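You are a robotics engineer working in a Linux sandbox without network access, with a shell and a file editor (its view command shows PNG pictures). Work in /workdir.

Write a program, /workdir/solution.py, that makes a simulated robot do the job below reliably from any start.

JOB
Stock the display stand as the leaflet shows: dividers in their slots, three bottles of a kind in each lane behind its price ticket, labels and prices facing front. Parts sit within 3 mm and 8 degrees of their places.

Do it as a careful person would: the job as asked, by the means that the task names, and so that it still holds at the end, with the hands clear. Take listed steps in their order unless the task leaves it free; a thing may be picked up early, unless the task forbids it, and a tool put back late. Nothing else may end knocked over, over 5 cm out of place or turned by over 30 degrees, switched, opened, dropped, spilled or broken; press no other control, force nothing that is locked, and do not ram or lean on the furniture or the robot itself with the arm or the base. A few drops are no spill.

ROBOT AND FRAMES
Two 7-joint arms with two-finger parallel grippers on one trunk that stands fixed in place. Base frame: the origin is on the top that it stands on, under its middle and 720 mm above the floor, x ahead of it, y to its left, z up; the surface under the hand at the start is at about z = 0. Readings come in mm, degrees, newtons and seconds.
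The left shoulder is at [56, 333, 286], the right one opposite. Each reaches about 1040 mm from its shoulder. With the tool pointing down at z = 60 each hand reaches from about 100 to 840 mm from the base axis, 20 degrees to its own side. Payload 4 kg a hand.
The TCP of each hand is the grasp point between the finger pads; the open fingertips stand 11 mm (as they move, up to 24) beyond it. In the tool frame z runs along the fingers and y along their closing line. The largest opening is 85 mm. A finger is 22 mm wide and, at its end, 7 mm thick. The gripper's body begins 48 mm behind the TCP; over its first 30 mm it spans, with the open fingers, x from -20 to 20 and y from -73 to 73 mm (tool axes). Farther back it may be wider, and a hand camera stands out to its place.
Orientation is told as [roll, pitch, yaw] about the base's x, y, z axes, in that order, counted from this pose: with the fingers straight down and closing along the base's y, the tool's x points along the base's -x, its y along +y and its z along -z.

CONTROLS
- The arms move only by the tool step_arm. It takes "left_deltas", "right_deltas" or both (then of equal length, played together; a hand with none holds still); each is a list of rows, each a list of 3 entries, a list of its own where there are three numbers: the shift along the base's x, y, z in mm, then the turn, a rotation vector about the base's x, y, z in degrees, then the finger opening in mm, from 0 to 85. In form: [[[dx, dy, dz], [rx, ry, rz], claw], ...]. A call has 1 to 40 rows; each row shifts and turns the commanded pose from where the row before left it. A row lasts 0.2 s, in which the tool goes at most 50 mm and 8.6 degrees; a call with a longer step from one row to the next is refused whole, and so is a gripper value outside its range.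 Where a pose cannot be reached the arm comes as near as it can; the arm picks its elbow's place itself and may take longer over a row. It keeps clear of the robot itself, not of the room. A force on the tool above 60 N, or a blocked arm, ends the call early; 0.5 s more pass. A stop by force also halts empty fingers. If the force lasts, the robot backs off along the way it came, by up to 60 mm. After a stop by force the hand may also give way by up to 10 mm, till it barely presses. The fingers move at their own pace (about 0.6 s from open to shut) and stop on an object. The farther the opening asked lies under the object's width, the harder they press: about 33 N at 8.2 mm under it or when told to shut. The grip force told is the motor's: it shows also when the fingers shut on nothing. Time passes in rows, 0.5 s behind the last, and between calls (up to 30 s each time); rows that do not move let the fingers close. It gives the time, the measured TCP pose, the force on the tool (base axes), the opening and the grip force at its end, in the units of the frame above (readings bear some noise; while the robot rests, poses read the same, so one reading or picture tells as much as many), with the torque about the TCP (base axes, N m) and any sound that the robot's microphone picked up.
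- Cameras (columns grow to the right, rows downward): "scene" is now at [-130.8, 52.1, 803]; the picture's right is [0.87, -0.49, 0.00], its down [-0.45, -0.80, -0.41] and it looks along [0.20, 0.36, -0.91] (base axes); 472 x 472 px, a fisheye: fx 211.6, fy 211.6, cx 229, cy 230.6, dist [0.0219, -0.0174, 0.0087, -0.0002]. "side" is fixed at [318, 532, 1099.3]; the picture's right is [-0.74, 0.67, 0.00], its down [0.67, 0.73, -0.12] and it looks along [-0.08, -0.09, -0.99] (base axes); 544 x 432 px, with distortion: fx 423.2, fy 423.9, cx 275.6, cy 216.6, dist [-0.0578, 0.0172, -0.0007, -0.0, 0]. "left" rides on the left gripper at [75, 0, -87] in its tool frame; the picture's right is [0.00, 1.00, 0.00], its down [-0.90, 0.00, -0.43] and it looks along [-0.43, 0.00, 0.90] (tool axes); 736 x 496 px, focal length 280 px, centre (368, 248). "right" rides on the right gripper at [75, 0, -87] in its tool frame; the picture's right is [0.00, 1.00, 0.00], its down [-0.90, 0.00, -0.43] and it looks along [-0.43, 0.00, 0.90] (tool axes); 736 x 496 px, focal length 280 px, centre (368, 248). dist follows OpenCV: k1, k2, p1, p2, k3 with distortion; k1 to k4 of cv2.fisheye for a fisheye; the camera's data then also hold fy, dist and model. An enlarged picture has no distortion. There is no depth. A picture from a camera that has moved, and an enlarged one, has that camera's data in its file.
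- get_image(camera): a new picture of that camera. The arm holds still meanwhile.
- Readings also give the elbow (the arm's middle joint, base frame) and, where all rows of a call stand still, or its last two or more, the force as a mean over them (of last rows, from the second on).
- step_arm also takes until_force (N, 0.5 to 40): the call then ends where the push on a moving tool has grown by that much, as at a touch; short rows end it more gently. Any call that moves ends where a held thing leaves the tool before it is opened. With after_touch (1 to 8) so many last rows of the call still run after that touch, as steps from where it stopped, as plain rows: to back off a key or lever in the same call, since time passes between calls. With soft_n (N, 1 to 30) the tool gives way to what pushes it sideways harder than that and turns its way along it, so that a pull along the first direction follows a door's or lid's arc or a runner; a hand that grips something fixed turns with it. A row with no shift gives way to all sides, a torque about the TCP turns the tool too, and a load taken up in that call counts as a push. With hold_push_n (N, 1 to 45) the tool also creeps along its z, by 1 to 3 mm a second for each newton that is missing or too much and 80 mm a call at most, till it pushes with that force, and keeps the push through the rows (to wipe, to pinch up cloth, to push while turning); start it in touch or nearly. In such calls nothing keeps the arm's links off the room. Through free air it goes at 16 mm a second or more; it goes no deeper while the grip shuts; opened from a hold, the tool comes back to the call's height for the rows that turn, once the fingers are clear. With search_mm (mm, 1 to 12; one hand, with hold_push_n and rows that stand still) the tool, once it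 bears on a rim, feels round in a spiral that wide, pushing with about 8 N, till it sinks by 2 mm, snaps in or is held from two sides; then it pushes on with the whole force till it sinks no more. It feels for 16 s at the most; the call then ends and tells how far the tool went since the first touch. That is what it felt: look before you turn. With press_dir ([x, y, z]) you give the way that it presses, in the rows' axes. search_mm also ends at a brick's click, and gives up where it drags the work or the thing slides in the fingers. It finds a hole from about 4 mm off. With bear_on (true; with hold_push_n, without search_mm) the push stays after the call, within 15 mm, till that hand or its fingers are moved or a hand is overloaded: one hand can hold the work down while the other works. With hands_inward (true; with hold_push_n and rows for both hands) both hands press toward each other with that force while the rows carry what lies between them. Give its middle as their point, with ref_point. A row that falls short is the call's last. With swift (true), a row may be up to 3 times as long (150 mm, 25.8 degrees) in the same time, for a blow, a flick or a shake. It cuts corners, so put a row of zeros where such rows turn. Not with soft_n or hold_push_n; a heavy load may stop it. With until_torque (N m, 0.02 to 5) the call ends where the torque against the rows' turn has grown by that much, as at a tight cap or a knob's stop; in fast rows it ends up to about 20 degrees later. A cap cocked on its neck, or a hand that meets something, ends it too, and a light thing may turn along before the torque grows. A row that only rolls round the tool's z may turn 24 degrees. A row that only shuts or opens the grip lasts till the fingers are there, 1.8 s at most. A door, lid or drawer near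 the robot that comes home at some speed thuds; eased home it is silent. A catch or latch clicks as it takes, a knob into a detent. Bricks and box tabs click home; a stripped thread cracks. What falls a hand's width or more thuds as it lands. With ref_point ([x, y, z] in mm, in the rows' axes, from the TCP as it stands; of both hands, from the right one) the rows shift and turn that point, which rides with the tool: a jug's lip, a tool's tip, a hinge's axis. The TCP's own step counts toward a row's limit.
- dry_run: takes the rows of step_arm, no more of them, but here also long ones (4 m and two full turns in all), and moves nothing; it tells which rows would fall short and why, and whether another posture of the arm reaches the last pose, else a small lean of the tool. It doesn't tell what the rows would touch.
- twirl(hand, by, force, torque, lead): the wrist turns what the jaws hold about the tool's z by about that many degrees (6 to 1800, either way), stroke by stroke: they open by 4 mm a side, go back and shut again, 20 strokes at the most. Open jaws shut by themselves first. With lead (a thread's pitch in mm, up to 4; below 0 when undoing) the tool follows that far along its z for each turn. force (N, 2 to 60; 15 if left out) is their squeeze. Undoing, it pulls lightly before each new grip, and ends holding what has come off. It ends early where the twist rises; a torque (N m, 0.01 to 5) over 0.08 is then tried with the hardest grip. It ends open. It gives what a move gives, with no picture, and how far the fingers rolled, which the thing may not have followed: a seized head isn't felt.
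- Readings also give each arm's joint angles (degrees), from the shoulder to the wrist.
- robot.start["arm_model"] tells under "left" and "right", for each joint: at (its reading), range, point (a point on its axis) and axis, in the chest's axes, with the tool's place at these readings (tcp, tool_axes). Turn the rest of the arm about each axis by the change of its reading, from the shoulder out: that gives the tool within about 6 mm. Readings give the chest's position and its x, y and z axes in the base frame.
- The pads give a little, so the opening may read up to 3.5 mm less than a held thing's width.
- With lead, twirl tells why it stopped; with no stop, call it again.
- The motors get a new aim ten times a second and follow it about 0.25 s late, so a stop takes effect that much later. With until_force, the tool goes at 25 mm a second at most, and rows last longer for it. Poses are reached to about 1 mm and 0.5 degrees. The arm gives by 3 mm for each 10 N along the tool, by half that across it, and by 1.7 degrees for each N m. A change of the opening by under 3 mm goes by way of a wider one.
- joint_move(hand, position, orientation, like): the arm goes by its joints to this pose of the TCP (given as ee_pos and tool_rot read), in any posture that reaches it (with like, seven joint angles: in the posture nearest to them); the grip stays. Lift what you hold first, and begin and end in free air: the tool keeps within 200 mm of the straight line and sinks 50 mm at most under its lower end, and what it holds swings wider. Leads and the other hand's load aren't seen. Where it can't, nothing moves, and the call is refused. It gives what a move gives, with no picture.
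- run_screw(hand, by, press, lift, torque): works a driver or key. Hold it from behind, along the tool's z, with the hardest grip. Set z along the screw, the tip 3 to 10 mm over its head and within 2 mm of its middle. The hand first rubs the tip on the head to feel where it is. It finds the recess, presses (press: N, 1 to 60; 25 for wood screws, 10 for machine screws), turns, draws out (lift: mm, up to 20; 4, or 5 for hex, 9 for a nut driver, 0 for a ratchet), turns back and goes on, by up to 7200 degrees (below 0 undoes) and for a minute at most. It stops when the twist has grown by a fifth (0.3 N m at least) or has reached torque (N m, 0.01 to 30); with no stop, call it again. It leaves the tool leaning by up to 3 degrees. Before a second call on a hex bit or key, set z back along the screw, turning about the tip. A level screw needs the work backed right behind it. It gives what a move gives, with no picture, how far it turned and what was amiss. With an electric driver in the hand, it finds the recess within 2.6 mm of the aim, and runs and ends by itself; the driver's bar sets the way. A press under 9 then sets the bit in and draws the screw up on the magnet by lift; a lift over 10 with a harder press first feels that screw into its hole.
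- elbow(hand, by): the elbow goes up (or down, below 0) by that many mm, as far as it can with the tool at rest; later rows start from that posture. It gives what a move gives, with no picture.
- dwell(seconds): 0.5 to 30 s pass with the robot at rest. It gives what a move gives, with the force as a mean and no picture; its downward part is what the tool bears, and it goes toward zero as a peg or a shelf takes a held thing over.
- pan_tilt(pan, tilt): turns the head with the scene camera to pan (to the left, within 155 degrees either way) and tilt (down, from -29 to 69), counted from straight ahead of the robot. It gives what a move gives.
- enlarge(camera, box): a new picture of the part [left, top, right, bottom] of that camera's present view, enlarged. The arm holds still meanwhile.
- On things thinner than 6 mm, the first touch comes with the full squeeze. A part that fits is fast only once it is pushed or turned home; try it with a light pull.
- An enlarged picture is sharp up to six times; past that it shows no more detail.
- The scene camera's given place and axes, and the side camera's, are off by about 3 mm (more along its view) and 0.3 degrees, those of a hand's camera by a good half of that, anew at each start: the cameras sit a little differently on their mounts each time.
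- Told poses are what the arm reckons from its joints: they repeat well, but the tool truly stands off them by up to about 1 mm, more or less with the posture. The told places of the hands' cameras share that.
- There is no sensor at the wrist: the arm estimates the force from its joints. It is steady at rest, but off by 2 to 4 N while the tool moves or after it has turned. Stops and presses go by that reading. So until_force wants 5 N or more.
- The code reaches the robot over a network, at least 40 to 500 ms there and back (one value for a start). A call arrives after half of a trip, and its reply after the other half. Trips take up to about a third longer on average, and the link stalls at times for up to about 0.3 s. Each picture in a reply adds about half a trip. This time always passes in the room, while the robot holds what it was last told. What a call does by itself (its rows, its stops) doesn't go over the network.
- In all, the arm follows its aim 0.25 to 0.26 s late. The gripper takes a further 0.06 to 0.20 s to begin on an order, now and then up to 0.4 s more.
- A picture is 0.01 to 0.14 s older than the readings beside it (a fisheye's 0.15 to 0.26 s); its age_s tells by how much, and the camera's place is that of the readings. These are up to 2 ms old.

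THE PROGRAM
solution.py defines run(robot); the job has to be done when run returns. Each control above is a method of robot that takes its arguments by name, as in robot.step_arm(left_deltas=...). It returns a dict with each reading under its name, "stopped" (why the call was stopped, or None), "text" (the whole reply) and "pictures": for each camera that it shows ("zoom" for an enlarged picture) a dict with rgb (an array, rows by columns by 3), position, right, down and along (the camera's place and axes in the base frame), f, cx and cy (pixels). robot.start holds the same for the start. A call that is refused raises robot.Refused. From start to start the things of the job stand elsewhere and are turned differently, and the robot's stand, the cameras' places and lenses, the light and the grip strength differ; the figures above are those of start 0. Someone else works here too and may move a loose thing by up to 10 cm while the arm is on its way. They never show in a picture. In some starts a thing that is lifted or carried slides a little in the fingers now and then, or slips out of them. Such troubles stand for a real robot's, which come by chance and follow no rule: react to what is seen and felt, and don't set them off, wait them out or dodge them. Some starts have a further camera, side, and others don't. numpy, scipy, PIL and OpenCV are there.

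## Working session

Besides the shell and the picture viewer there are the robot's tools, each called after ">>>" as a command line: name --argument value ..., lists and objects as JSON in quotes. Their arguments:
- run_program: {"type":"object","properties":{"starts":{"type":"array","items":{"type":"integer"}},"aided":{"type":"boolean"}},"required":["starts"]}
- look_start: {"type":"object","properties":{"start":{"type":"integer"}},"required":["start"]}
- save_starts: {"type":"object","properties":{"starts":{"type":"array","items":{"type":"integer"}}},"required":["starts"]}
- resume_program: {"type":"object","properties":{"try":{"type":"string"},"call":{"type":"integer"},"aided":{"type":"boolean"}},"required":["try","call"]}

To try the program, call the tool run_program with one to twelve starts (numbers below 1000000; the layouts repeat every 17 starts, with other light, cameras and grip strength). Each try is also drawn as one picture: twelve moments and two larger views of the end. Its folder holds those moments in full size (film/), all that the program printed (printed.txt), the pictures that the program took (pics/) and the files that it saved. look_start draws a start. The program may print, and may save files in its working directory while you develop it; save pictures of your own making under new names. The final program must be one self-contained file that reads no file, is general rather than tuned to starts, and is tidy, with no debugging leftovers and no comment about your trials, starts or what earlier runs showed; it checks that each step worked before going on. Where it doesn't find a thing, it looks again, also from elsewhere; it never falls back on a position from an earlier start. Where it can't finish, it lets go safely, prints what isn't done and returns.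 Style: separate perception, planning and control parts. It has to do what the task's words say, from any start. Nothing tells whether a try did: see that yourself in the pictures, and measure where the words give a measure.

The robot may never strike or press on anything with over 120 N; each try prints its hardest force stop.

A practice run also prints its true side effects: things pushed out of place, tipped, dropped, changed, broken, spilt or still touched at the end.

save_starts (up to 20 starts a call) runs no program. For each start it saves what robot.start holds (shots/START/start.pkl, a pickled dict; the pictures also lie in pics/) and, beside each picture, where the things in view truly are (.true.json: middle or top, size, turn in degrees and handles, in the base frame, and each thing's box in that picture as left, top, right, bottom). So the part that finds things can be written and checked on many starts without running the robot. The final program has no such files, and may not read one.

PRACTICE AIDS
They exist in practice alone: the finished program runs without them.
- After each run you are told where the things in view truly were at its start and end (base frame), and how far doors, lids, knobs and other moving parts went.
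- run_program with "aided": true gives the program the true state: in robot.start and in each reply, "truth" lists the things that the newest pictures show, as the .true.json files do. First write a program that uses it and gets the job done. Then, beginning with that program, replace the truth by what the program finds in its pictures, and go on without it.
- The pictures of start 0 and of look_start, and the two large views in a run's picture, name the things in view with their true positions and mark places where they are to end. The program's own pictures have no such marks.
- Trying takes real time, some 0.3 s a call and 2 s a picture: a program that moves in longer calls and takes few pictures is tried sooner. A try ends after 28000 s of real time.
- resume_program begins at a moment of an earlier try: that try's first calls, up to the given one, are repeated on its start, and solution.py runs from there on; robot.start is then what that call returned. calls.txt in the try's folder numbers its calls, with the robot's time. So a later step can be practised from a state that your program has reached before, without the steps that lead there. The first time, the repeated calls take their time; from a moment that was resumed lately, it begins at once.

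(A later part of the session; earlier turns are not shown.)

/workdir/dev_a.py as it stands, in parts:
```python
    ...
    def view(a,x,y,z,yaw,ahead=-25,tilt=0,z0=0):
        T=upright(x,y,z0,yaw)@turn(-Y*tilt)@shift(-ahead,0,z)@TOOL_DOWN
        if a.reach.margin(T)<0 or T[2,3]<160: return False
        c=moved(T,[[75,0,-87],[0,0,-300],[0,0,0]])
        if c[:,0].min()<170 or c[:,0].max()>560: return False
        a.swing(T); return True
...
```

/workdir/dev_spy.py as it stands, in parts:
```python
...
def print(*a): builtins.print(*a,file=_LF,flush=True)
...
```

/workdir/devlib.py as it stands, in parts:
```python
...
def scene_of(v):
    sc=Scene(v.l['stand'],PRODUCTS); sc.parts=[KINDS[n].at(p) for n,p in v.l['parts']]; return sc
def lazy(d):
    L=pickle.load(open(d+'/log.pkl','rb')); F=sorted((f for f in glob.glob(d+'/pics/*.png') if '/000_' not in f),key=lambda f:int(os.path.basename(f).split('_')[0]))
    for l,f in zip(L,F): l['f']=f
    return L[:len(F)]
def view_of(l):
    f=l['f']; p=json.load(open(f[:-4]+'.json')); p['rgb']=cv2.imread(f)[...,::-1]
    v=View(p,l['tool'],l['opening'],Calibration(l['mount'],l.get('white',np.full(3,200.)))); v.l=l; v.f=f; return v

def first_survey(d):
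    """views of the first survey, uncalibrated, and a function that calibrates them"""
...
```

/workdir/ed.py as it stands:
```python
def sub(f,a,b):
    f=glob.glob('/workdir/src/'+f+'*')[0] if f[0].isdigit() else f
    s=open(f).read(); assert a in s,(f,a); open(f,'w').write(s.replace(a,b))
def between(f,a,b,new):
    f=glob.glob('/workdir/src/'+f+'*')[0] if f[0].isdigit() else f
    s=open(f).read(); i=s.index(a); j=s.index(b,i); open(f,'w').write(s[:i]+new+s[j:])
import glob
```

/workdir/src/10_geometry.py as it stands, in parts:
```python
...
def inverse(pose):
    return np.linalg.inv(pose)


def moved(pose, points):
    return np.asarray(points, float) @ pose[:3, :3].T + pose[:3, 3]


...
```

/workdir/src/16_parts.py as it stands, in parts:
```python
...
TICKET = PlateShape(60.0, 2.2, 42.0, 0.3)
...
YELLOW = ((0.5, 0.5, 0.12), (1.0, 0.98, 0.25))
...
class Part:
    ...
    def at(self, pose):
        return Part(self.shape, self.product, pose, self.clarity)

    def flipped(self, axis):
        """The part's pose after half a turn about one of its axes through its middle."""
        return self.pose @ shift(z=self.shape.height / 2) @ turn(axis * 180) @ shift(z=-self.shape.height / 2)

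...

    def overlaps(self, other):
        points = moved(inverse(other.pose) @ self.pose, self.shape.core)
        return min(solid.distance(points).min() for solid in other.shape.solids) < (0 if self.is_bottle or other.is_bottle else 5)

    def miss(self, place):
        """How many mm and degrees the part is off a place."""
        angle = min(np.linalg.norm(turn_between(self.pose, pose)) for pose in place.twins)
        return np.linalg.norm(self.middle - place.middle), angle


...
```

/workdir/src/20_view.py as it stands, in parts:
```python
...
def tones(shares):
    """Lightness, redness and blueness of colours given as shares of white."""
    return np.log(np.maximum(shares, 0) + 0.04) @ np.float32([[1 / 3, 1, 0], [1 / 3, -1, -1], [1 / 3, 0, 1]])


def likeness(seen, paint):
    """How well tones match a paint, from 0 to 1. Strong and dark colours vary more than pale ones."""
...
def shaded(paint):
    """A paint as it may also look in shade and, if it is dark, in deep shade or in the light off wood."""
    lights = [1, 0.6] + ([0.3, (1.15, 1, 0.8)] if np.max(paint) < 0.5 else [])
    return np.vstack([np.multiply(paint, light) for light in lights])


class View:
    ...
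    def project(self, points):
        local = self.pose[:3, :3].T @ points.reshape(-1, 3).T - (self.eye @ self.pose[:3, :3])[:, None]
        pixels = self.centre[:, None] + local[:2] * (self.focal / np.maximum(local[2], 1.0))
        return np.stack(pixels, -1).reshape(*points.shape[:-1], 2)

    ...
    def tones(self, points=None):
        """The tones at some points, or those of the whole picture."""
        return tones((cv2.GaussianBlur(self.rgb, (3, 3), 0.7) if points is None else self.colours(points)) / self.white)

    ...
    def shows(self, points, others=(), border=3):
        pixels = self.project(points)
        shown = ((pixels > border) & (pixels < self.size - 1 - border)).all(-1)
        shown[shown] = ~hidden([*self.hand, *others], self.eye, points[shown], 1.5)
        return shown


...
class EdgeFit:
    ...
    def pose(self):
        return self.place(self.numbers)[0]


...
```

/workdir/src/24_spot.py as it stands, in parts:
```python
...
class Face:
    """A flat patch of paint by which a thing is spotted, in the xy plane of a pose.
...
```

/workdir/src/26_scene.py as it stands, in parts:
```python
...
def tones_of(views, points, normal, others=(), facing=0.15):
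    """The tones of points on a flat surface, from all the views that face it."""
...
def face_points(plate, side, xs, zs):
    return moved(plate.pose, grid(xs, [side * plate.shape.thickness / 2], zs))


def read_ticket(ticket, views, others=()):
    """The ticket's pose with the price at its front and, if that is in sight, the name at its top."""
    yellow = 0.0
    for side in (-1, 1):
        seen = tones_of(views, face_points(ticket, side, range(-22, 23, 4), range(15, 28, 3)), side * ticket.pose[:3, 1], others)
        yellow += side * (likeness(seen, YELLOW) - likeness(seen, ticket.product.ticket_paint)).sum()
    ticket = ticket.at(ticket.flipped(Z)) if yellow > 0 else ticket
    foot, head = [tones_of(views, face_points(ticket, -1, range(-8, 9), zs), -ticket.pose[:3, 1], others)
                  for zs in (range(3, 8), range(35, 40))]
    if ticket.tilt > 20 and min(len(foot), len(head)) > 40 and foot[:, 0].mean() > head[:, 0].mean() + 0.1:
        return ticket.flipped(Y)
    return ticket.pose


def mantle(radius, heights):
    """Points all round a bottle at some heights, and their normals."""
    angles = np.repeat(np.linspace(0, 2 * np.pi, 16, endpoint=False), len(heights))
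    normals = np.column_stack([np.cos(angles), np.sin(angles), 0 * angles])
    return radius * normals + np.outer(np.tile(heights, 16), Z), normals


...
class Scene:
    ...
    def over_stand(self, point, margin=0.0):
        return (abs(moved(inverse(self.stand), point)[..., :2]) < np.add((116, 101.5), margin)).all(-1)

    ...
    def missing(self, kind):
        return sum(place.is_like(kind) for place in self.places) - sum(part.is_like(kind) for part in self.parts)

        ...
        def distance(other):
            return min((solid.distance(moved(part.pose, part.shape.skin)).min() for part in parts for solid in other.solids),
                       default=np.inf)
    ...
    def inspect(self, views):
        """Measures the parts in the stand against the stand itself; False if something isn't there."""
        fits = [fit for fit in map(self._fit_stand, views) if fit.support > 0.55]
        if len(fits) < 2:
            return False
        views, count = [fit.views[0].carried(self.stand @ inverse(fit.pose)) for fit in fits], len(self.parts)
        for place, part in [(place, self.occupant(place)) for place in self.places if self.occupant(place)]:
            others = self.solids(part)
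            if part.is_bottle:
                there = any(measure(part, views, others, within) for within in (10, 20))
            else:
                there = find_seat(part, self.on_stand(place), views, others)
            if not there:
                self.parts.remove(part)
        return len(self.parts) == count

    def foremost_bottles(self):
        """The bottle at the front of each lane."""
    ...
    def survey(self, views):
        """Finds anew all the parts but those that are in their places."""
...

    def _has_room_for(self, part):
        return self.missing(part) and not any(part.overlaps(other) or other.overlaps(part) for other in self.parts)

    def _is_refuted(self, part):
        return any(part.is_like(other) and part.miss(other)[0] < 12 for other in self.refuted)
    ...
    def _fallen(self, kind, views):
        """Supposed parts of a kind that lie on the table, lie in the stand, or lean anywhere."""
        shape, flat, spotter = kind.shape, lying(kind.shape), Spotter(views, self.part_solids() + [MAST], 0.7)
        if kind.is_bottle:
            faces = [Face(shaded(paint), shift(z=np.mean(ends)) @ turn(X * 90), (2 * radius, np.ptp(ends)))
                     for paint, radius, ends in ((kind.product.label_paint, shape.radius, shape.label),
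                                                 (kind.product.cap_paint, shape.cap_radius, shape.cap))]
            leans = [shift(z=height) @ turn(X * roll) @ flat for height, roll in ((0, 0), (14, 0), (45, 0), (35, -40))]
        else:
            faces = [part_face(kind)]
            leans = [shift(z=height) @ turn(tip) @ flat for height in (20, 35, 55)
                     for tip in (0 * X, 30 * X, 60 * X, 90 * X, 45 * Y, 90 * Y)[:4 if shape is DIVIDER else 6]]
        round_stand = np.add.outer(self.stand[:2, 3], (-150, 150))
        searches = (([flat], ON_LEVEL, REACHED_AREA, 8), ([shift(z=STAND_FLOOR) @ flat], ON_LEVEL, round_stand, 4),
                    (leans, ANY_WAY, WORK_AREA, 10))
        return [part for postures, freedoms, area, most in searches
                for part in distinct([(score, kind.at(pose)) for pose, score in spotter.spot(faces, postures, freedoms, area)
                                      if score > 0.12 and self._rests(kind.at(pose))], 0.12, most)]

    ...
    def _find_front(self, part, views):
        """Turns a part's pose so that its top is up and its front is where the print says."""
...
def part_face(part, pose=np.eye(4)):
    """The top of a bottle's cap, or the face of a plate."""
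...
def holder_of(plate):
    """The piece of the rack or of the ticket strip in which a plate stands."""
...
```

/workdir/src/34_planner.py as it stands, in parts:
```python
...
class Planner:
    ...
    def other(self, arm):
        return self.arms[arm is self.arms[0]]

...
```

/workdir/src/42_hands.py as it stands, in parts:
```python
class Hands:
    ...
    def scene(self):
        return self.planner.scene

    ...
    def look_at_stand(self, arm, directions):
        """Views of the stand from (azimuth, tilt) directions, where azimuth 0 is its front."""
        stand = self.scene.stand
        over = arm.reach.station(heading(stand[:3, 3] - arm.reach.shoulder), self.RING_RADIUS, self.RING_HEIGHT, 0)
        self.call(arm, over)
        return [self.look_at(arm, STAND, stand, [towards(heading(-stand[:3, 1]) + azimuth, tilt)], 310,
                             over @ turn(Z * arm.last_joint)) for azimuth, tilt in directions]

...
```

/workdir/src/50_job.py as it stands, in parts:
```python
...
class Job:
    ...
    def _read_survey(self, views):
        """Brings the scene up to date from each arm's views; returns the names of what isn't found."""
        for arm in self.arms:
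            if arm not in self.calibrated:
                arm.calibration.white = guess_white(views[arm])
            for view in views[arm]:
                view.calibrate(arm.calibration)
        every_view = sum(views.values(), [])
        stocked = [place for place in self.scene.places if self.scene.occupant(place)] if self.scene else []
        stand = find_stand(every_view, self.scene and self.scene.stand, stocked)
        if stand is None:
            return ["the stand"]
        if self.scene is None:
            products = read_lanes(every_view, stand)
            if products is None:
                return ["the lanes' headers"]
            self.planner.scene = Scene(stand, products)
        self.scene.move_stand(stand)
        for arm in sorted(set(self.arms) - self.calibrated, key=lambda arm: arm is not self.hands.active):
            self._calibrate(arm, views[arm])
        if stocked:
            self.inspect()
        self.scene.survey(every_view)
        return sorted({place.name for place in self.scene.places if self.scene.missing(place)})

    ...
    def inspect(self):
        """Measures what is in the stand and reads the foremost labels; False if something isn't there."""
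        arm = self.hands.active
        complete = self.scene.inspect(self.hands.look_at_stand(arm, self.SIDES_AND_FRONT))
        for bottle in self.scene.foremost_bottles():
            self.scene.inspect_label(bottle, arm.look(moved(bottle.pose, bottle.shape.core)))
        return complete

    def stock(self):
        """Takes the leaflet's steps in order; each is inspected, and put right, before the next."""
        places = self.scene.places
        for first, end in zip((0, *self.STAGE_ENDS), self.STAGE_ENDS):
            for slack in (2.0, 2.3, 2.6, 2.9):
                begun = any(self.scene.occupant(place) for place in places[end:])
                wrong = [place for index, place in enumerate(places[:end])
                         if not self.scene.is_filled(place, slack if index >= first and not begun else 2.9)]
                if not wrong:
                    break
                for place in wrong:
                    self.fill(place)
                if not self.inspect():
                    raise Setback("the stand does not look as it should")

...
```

View /workdir/v/a.png

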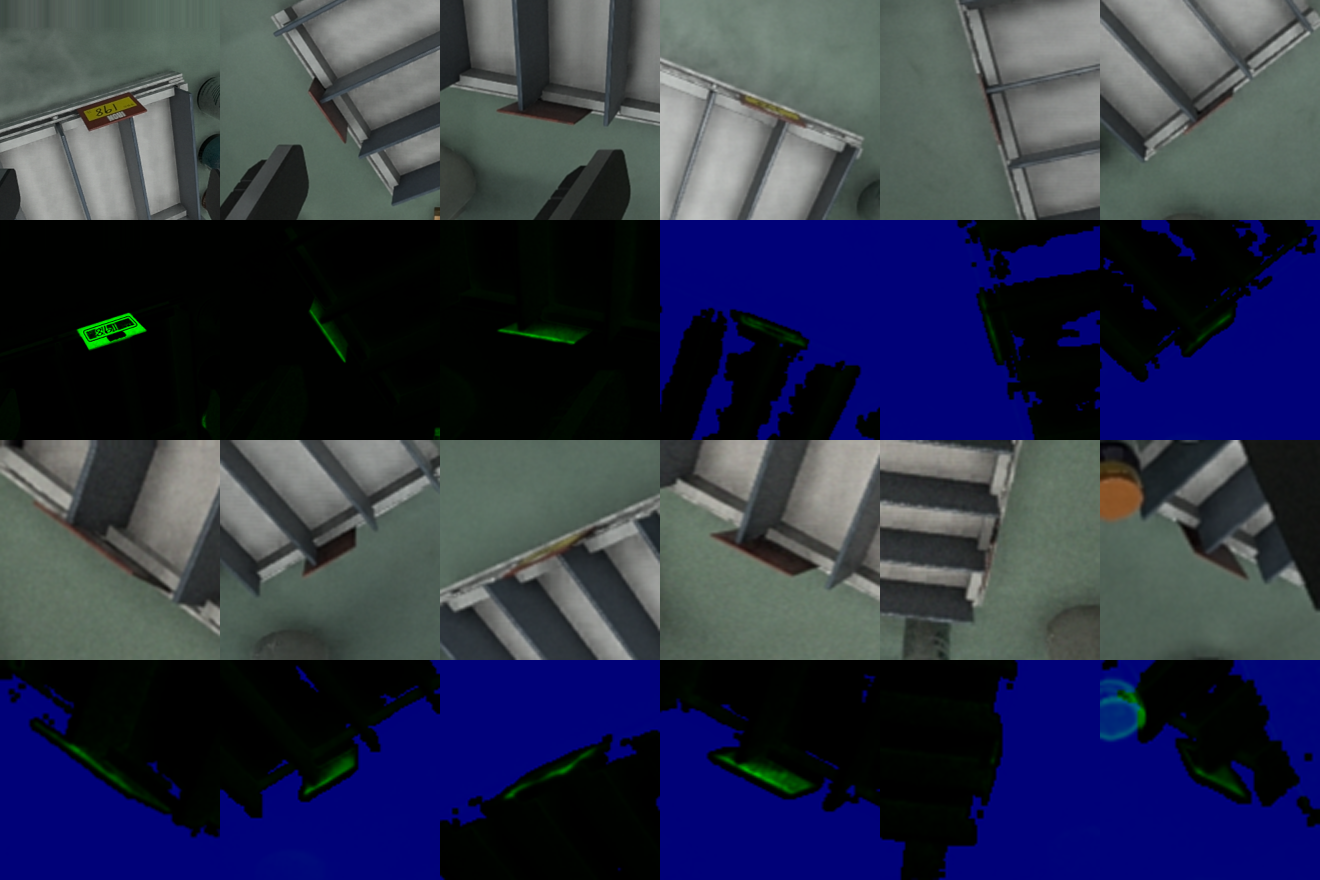

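```bash
cd /workdir && python3 - <<'E'
exec(open('ed.py').read())
between('16','    def overlaps(self','    def miss(','''    def overlaps(self, other, share=0.0):
        """Whether the part's core reaches into another part; for two plates, whether more than a share of it is close."""
        points = moved(inverse(other.pose) @ self.pose, self.shape.core)
        distances = np.min([solid.distance(points) for solid in other.shape.solids], axis=0)
        return distances.min() < 0 if self.is_bottle or other.is_bottle else np.mean(distances < 5) > share

''')
sub('26','''    def _has_room_for(self, part):
        return self.missing(part) and not any(part.overlaps(other) or other.overlaps(part) for other in self.parts)
''','''    def _has_room_for(self, part):
        share = 0.0 if part.stands and not self.over_stand(part.middle) else 0.4
        return self.missing(part) and not any(part.overlaps(other, share) or other.overlaps(part, share) for other in self.parts)
''')
sub('26','''            faces = [part_face(kind)]
''','''            faces = [Face(shaded(part_face(kind).paint), part_face(kind).pose, (shape.length, shape.height))]
''')
between('26','def read_ticket(','def mantle(','''def lettering(ticket, height, view, others):
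    """Evidence from one view, from -1 to 1, that the ticket's front has light letters at a height."""
    points = face_points(ticket, -1, (-26, -24, 24, 26, *range(-7, 8)), (height - 1, height + 1))
    pixels = np.linalg.det(view.project(points[0] + ticket.pose[:3, ::2].T) - view.project(points[0]))
    if pixels > -0.3 or not view.shows(points - 2 * ticket.pose[:3, 1], others).all():
        return 0.0
    lightness = view.tones(points)[:, 0]
    return np.clip((lightness[8:].mean() - lightness[:8].mean()) / 0.25 - 1, -1, 1) * min(-pixels, 1)


def read_ticket(ticket, views, others=()):
    """The ticket's pose with the price at its front and, if that is seen well enough, the name at its top."""
    yellow = 0.0
    for side in (-1, 1):
        points = face_points(ticket, side, range(-22, 23, 4), range(15, 28, 3))
        seen = tones_of(views, points, side * ticket.pose[:3, 1], others)
        yellow += side * (likeness(seen, YELLOW) - likeness(seen, ticket.product.ticket_paint)).sum()
    ticket = ticket.at(ticket.flipped(Z)) if yellow > 0 else ticket
    name_up = sum(lettering(ticket, 37, view, others) - lettering(ticket, 5, view, others) for view in views)
    return ticket.flipped(Y) if name_up < -0.5 else ticket.pose


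''')
sub('26','''            if not there:
                self.parts.remove(part)
''','''            if not there:
                self.parts.remove(part)
            elif part.shape is TICKET:
                part.pose = read_ticket(part, views, others)
''')
sub('50','''            self.inspect()
        self.scene.survey(every_view)''','''            every_view += self.inspect()[1]
        self.scene.survey(every_view)''')
sub('50','''        """Measures what is in the stand and reads the foremost labels; False if something isn't there."""
        arm = self.hands.active
        complete = self.scene.inspect(self.hands.look_at_stand(arm, self.SIDES_AND_FRONT))
''','''        """Measures what is in the stand and reads the foremost labels; returns whether all is there, and the views."""
        arm = self.hands.active
        views = self.hands.look_at_stand(arm, self.SIDES_AND_FRONT)
        complete = self.scene.inspect(views)
''')
sub('50','        return complete\n','        return complete, views\n')
sub('50','if not self.inspect():','if not self.inspect()[0]:')
E
cat > t55.py <<'E'
# ticket reading on logged inspections / first surveys
exec(open('devlib.py').read())
_r=read_ticket; O=[]
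def read_ticket(t,V,o=()):
    y=0
    for side in (-1,1):
        s=tones_of(V,face_points(t,side,range(-22,23,4),range(15,28,3)),side*t.pose[:3,1],o); y+=side*(likeness(s,YELLOW)-likeness(s,t.product.ticket_paint)).sum()
    O.append((y,sum(lettering(t,37,v,o)-lettering(t,5,v,o) for v in V))); return _r(t,V,o)
for d in sys.argv[1:]:
    L=lazy(d); G=[list(g) for k,g in itertools.groupby(L,key=lambda l:l['tag']) if 'inspect' in k]; O.clear()
    V,cal=first_survey(d); sc=scene_of(view_of(next(l for l in L if l['parts']))); cal(sc.stand); sc.holders=[s for p in sc.parts if not p.is_bottle for s in holder_of(p)]
    for p in sc.parts:
        if p.shape is TICKET: sc._find_front(p,V)
    A=np.array(O); O.clear()
    for g in G[1:6]:
        V=[view_of(l) for l in g[:3]]; sc=scene_of(V[0]); sc.parts=[p for p in sc.parts]; sc.inspect(V)
    B=np.array(O).reshape(-1,2); print(d[5:],'survey yellow',A[:,0].round(),'up',A[:,1].round(1),'inspect',len(B),'yellow<=%.0f'%B[:,0].max(initial=-999),'up',np.sort(B[:,1])[:4].round(1),flush=True)
E
(python3 t55.py runs/025_start200 runs/023_start{208,213,220,222,227} > /tmp/a.txt 2>&1 & python3 t55.py runs/023_start{245,258,15} runs/019_start{102,106,109,116} > /tmp/b.txt 2>&1; wait; cat /tmp/a.txt /tmp/b.txt)
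```

```text
025_start200 survey yellow [-324. -188. -281.] up [0. 0. 0.] inspect 4 yellow<=-27 up [-1.  -0.8  0.   1. ]
023_start208 survey yellow [-362. -258. -256.] up [0. 0. 0.] inspect 4 yellow<=-39 up [1. 1. 1. 1.]
023_start213 survey yellow [-336. -230. -260.] up [0. 0. 0.] inspect 12 yellow<=-21 up [-0.1 -0.1 -0.  -0. ]
023_start220 survey yellow [-213. -196. -206.] up [0. 0. 0.] inspect 15 yellow<=-0 up [-0.3 -0.3 -0.2 -0.1]
023_start222 survey yellow [-356. -268. -244.] up [0. 0. 0.] inspect 15 yellow<=-32 up [0. 0. 1. 1.]
023_start227 survey yellow [-290. -162. -140.] up [0. 0. 0.] inspect 15 yellow<=-12 up [0.  0.8 0.9 0.9]
023_start245 survey yellow [-356. -334. -344.] up [0. 0. 0.] inspect 9 yellow<=-42 up [-0.1  0.   0.   0. ]
023_start258 survey yellow [-260. -270. -308.] up [0. 0. 0.] inspect 12 yellow<=-5 up [-0.3 -0.3 -0.2 -0. ]
023_start15 survey yellow [-204. -280. -221.] up [0. 0. 0.] inspect 12 yellow<=-25 up [0.8 0.9 0.9 1. ]
019_start102 survey yellow [-290. -423. -347.] up [0. 0. 0.] inspect 15 yellow<=-18 up [-0.1 -0.1 -0.   0. ]
019_start106 survey yellow [-268. -357. -226.] up [0. 0. 0.] inspect 15 yellow<=-24 up [1. 1. 1. 1.]
019_start109 survey yellow [-321. -321. -336.] up [0. 0. 0.] inspect 15 yellow<=-28 up [0.6 0.6 0.6 0.8]
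019_start116 survey yellow [-310. -209. -228.] up [0. 0. 0.] inspect 12 yellow<=-22 up [0.2 0.3 0.4 1. ]
```

```bash
cd /workdir && python3 - <<'E'
exec(open('ed.py').read())
between('26','def lettering(','def read_ticket(','''def lettering(ticket, height, view, others):
    """Evidence from one view, from -1 to 1, that the ticket's front has light letters at about a height."""
    middle = moved(ticket.pose, (0, -3, height))
    pixels_per_area = -np.linalg.det(view.project(middle + ticket.pose[:3, ::2].T) - view.project(middle))
    if pixels_per_area < 0.3 or not view.shows(middle[None], others, border=30).all():
        return 0.0
    points = face_points(ticket, -1, (-24, -22, 22, 24, *range(-7, 8)), height + np.arange(-8, 9))
    lightness = view.tones(points)[:, 0].reshape(19, -1)
    lighter = (lightness[4:].mean(0) - lightness[:4].mean(0)).max()
    return np.clip(lighter / 0.15 - 2, -1, 1) * min(pixels_per_area, 1)


''')
sub('26','if yellow > 0 else','if yellow > 5 else')
E
(python3 t55.py runs/025_start200 runs/023_start{208,213,220,222,227} > /tmp/a.txt 2>&1 & python3 t55.py runs/023_start{245,258,15} runs/019_start{102,106,109,116} > /tmp/b.txt 2>&1; wait; cat /tmp/a.txt /tmp/b.txt)
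```

```text
025_start200 survey yellow [-324. -188. -281.] up [0. 0. 0.] inspect 4 yellow<=-27 up [-1. -1.  0.  1.]
023_start208 survey yellow [-362. -258. -256.] up [0. 0. 0.] inspect 4 yellow<=-39 up [1. 1. 1. 1.]
023_start213 survey yellow [-336. -230. -260.] up [0. 0. 0.] inspect 12 yellow<=-21 up [-0.2 -0.1 -0.1  0. ]
023_start220 survey yellow [-213. -196. -206.] up [0. 0. 0.] inspect 15 yellow<=-0 up [-0.3 -0.1  0.3  0.3]
023_start222 survey yellow [-356. -268. -244.] up [0. 0. 0.] inspect 15 yellow<=-32 up [1. 1. 1. 1.]
023_start227 survey yellow [-290. -162. -140.] up [0. 0. 0.] inspect 15 yellow<=-12 up [0.8 1.  1.  1. ]
023_start245 survey yellow [-356. -334. -344.] up [0. 0. 0.] inspect 9 yellow<=-42 up [0.  0.4 0.5 0.5]
023_start258 survey yellow [-260. -270. -308.] up [0. 0. 0.] inspect 12 yellow<=-5 up [-0. -0.  0.  0.]
023_start15 survey yellow [-204. -280. -221.] up [0. 0. 0.] inspect 12 yellow<=-25 up [1. 1. 1. 1.]
019_start102 survey yellow [-290. -423. -347.] up [0. 0. 0.] inspect 15 yellow<=-18 up [-0.2 -0.2 -0.   0. ]
019_start106 survey yellow [-268. -357. -226.] up [0. 0. 0.] inspect 15 yellow<=-24 up [1. 1. 1. 1.]
019_start109 survey yellow [-321. -321. -336.] up [0. 0. 0.] inspect 15 yellow<=-28 up [0.6 0.7 0.8 0.9]
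019_start116 survey yellow [-310. -209. -228.] up [0. 0. 0.] inspect 12 yellow<=-22 up [0.5 0.8 0.8 1. ]
```

```bash
cd /workdir && wc -l src/*.py && ls runs | tail -30
```

```text
    16 src/00_head.py
    79 src/10_geometry.py
   163 src/12_solids.py
    22 src/14_gripper.py
   152 src/16_parts.py
   258 src/20_view.py
    53 src/22_label.py
   110 src/24_spot.py
   607 src/26_scene.py
    96 src/30_kinematics.py
   152 src/32_grasps.py
   185 src/34_planner.py
   121 src/40_control.py
   242 src/42_hands.py
   189 src/50_job.py
  2445 total
016_start14
017_start14
018_start14
019_start102
019_start106
019_start109
019_start113
019_start115
019_start116
019_start15
019_start16
023_start115
023_start15
023_start208
023_start213
023_start220
023_start222
023_start225
023_start227
023_start245
023_start258
024_start102
025_start200
025_start201
025_start202
025_start203
025_start205
025_start206
025_start207
025_start209
```

```bash
cd /workdir && cat src/50_job.py
```

```text
# ======================================================================================
# The job
# ======================================================================================

class Job:
    """Works through the leaflet. After a setback it puts down what it holds, looks at everything again and goes on."""

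    # (bearing toward the arm's own side, distance from its base, spin of the tool)
    STATIONS = ((40, 300, -120), (35, 480, 0), (40, 300, 0), (40, 300, 120),
                (-40, 300, 120), (-40, 300, 0), (-35, 480, 0), (-40, 300, -120))
    FURTHER_STATIONS = ((-45, 520, -70), (-10, 560, -140), (0, 400, 60), (20, 560, 140), (70, 520, 70), (85, 350, -60))
    ALL_ROUND = ((-120, 16), (0, 16), (120, 16))
    SIDES_AND_FRONT = ((-115, 28), (115, 28), (0, 42))
    STAGE_ENDS = (4, 7, 10, 13, 16)
    MOST_SETBACKS = 14

    def __init__(self, robot):
        self.robot = robot
        self.arms = [Arm(robot, "left"), Arm(robot, "right")]
        self.planner = Planner(self.arms)
        self.hands = Hands(self.planner)
        self.calibrated = set()

    @property
    def scene(self):
        return self.planner.scene

    def run(self):
        for _ in range(self.MOST_SETBACKS):
            if self._try(self.free_hands, self.survey, self.stock):
                break
        self._try(self.free_hands)
        for arm in self.arms:
            self._try(functools.partial(self.hands.park, arm))
        self.report()

    def _try(self, *steps):
        try:
            for step in steps:
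                step()
        except (Setback, self.robot.Refused) as trouble:
            print(f"Setback: {trouble}")
            return False
        return True

    def free_hands(self):
        """Puts a held part back, or on the table; at worst it is lowered till it touches, and let go."""
        for arm in self.arms:
            if arm.load:
                self._try(functools.partial(self.hands.park, self.planner.other(arm)))
                self._try(functools.partial(self.hands.set_down, arm, arm.load.origin))
            if arm.load:
                arm.creep(shift(z=-arm.pose[2, 3]) @ arm.pose)
            if arm.claw == 0:
                self.hands.let_go(arm, arm.opening + 12)
            self.hands.rise(arm)

    def survey(self):
        """Finds the stand and all the parts, from further stations too if something is missing."""
        views = {arm: [] for arm in self.arms}
        for stations in (self.STATIONS, self.FURTHER_STATIONS):
            for arm in sorted(self.arms, key=lambda arm: arm is not self.hands.active):
                views[arm] += [self.hands.look_from(arm, arm.reach.station(bearing * arm.outward, radius, Hands.RING_HEIGHT, spin))
                               for bearing, radius, spin in stations]
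            lacking = self._read_survey(views)
            if not lacking:
                return
        raise Setback(f"not found: {', '.join(lacking)}")

    def _read_survey(self, views):
        """Brings the scene up to date from each arm's views; returns the names of what isn't found."""
        for arm in self.arms:
            if arm not in self.calibrated:
                arm.calibration.white = guess_white(views[arm])
            for view in views[arm]:
                view.calibrate(arm.calibration)
        every_view = sum(views.values(), [])
        stocked = [place for place in self.scene.places if self.scene.occupant(place)] if self.scene else []
        stand = find_stand(every_view, self.scene and self.scene.stand, stocked)
        if stand is None:
            return ["the stand"]
        if self.scene is None:
            products = read_lanes(every_view, stand)
            if products is None:
                return ["the lanes' headers"]
            self.planner.scene = Scene(stand, products)
        self.scene.move_stand(stand)
        for arm in sorted(set(self.arms) - self.calibrated, key=lambda arm: arm is not self.hands.active):
            self._calibrate(arm, views[arm])
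        if stocked:
            every_view += self.inspect()[1]
        self.scene.survey(every_view)
        return sorted({place.name for place in self.scene.places if self.scene.missing(place)})

    def _calibrate(self, arm, views):
        close_views = self.hands.look_at_stand(arm, self.ALL_ROUND)
        mount, disagreement = find_mount(close_views, self.scene.stand)
        if disagreement > 2.5:
            raise Setback(f"the {arm.side} camera's views of the stand disagree")
        arm.calibration.mount, arm.calibration.white = mount, find_white(close_views, self.scene.stand)
        self.calibrated.add(arm)
        for view in views:
            view.calibrate(arm.calibration)

    def inspect(self):
        """Measures what is in the stand and reads the foremost labels; returns whether all is there, and the views."""
        arm = self.hands.active
        views = self.hands.look_at_stand(arm, self.SIDES_AND_FRONT)
        complete = self.scene.inspect(views)
        for bottle in self.scene.foremost_bottles():
            self.scene.inspect_label(bottle, arm.look(moved(bottle.pose, bottle.shape.core)))
        return complete, views

    def stock(self):
        """Takes the leaflet's steps in order; each is inspected, and put right, before the next."""
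        places = self.scene.places
        for first, end in zip((0, *self.STAGE_ENDS), self.STAGE_ENDS):
            for slack in (2.0, 2.3, 2.6, 2.9):
                begun = any(self.scene.occupant(place) for place in places[end:])
                wrong = [place for index, place in enumerate(places[:end])
                         if not self.scene.is_filled(place, slack if index >= first and not begun else 2.9)]
                if not wrong:
                    break
                for place in wrong:
                    self.fill(place)
                if not self.inspect()[0]:
                    raise Setback("the stand does not look as it should")

    def fill(self, place):
        for _ in range(8):
            if self.deliver(self.fetch(place), place):
                return
        raise Setback(f"no {place.name} could be brought to its place")

    def _choose(self, parts, place):
        """The best (arm, part, grasp) that the robot confirms to be in reach; failing that, one for a neighbour."""
        for group in [parts] + [[neighbour] for neighbour in self.scene.neighbours(parts)]:
            for _ in range(30):
                choice = self.planner.choose(group, place, self.hands.active)
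                if choice is None:
                    break
                arm, part, grasp, pose = choice
                self.hands.call(arm, part.pose @ grasp.pose)
                if self.hands.can_take(arm, part, grasp, None if pose is None else self.scene.stand @ pose):
                    return arm, part, grasp
        raise Setback(f"no {place.name} is in reach")

    def fetch(self, place):
        """Picks up a part that belongs in a place, or is in its way; returns the arm that holds it."""
        arm, part, grasp = self._choose(self.scene.candidates(place), place)
        for _ in range(4):
            examined, expected = (arm, part), part.pose
            views = self.hands.examine(arm, part, part.pose @ grasp.pose)
            if not part.stands or np.linalg.norm(turn_between(part.pose, expected)) > 12:
                arm, part, grasp = self._choose([part], place)
            if (arm, part) == examined:
                break
        self.hands.take(arm, part, grasp, views)
        self.hands.lift(arm)
        return arm

    def deliver(self, arm, place):
        """Sets the held part into its place, and tells whether it did; a bottle may have to be regrasped first."""
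        for _ in range(6):
            load = arm.load
            costs, poses = self.planner.placings(arm, load.part, place)
            index = grasps_of(load.part.shape).index(load.grasp)
            if costs[index] < np.inf:
                tool = self.scene.stand @ poses[index] @ inverse(load.pose)
                if arm.can_follow(*self.planner.route(arm, tool, load)):
                    self.hands.insert(arm, poses[index])
                    return True
                self.planner.shun(arm, tool)
            if load.part.is_bottle or not load.part.is_like(place):
                self.hands.set_down(arm)
                return False
            arm = self.hands.hand_over(arm, place)
        raise Setback(f"the {place.name} cannot be brought to its place")

    def report(self):
        if self.scene is None:
            print("Not done: the stand was not found.")
            return
        left = [place.name for place in self.scene.places if not self.scene.is_filled(place, 3.0)]
        print(f"Not done: {', '.join(left)}." if left else "The stand is stocked.")


def run(robot):
    Job(robot).run()
```

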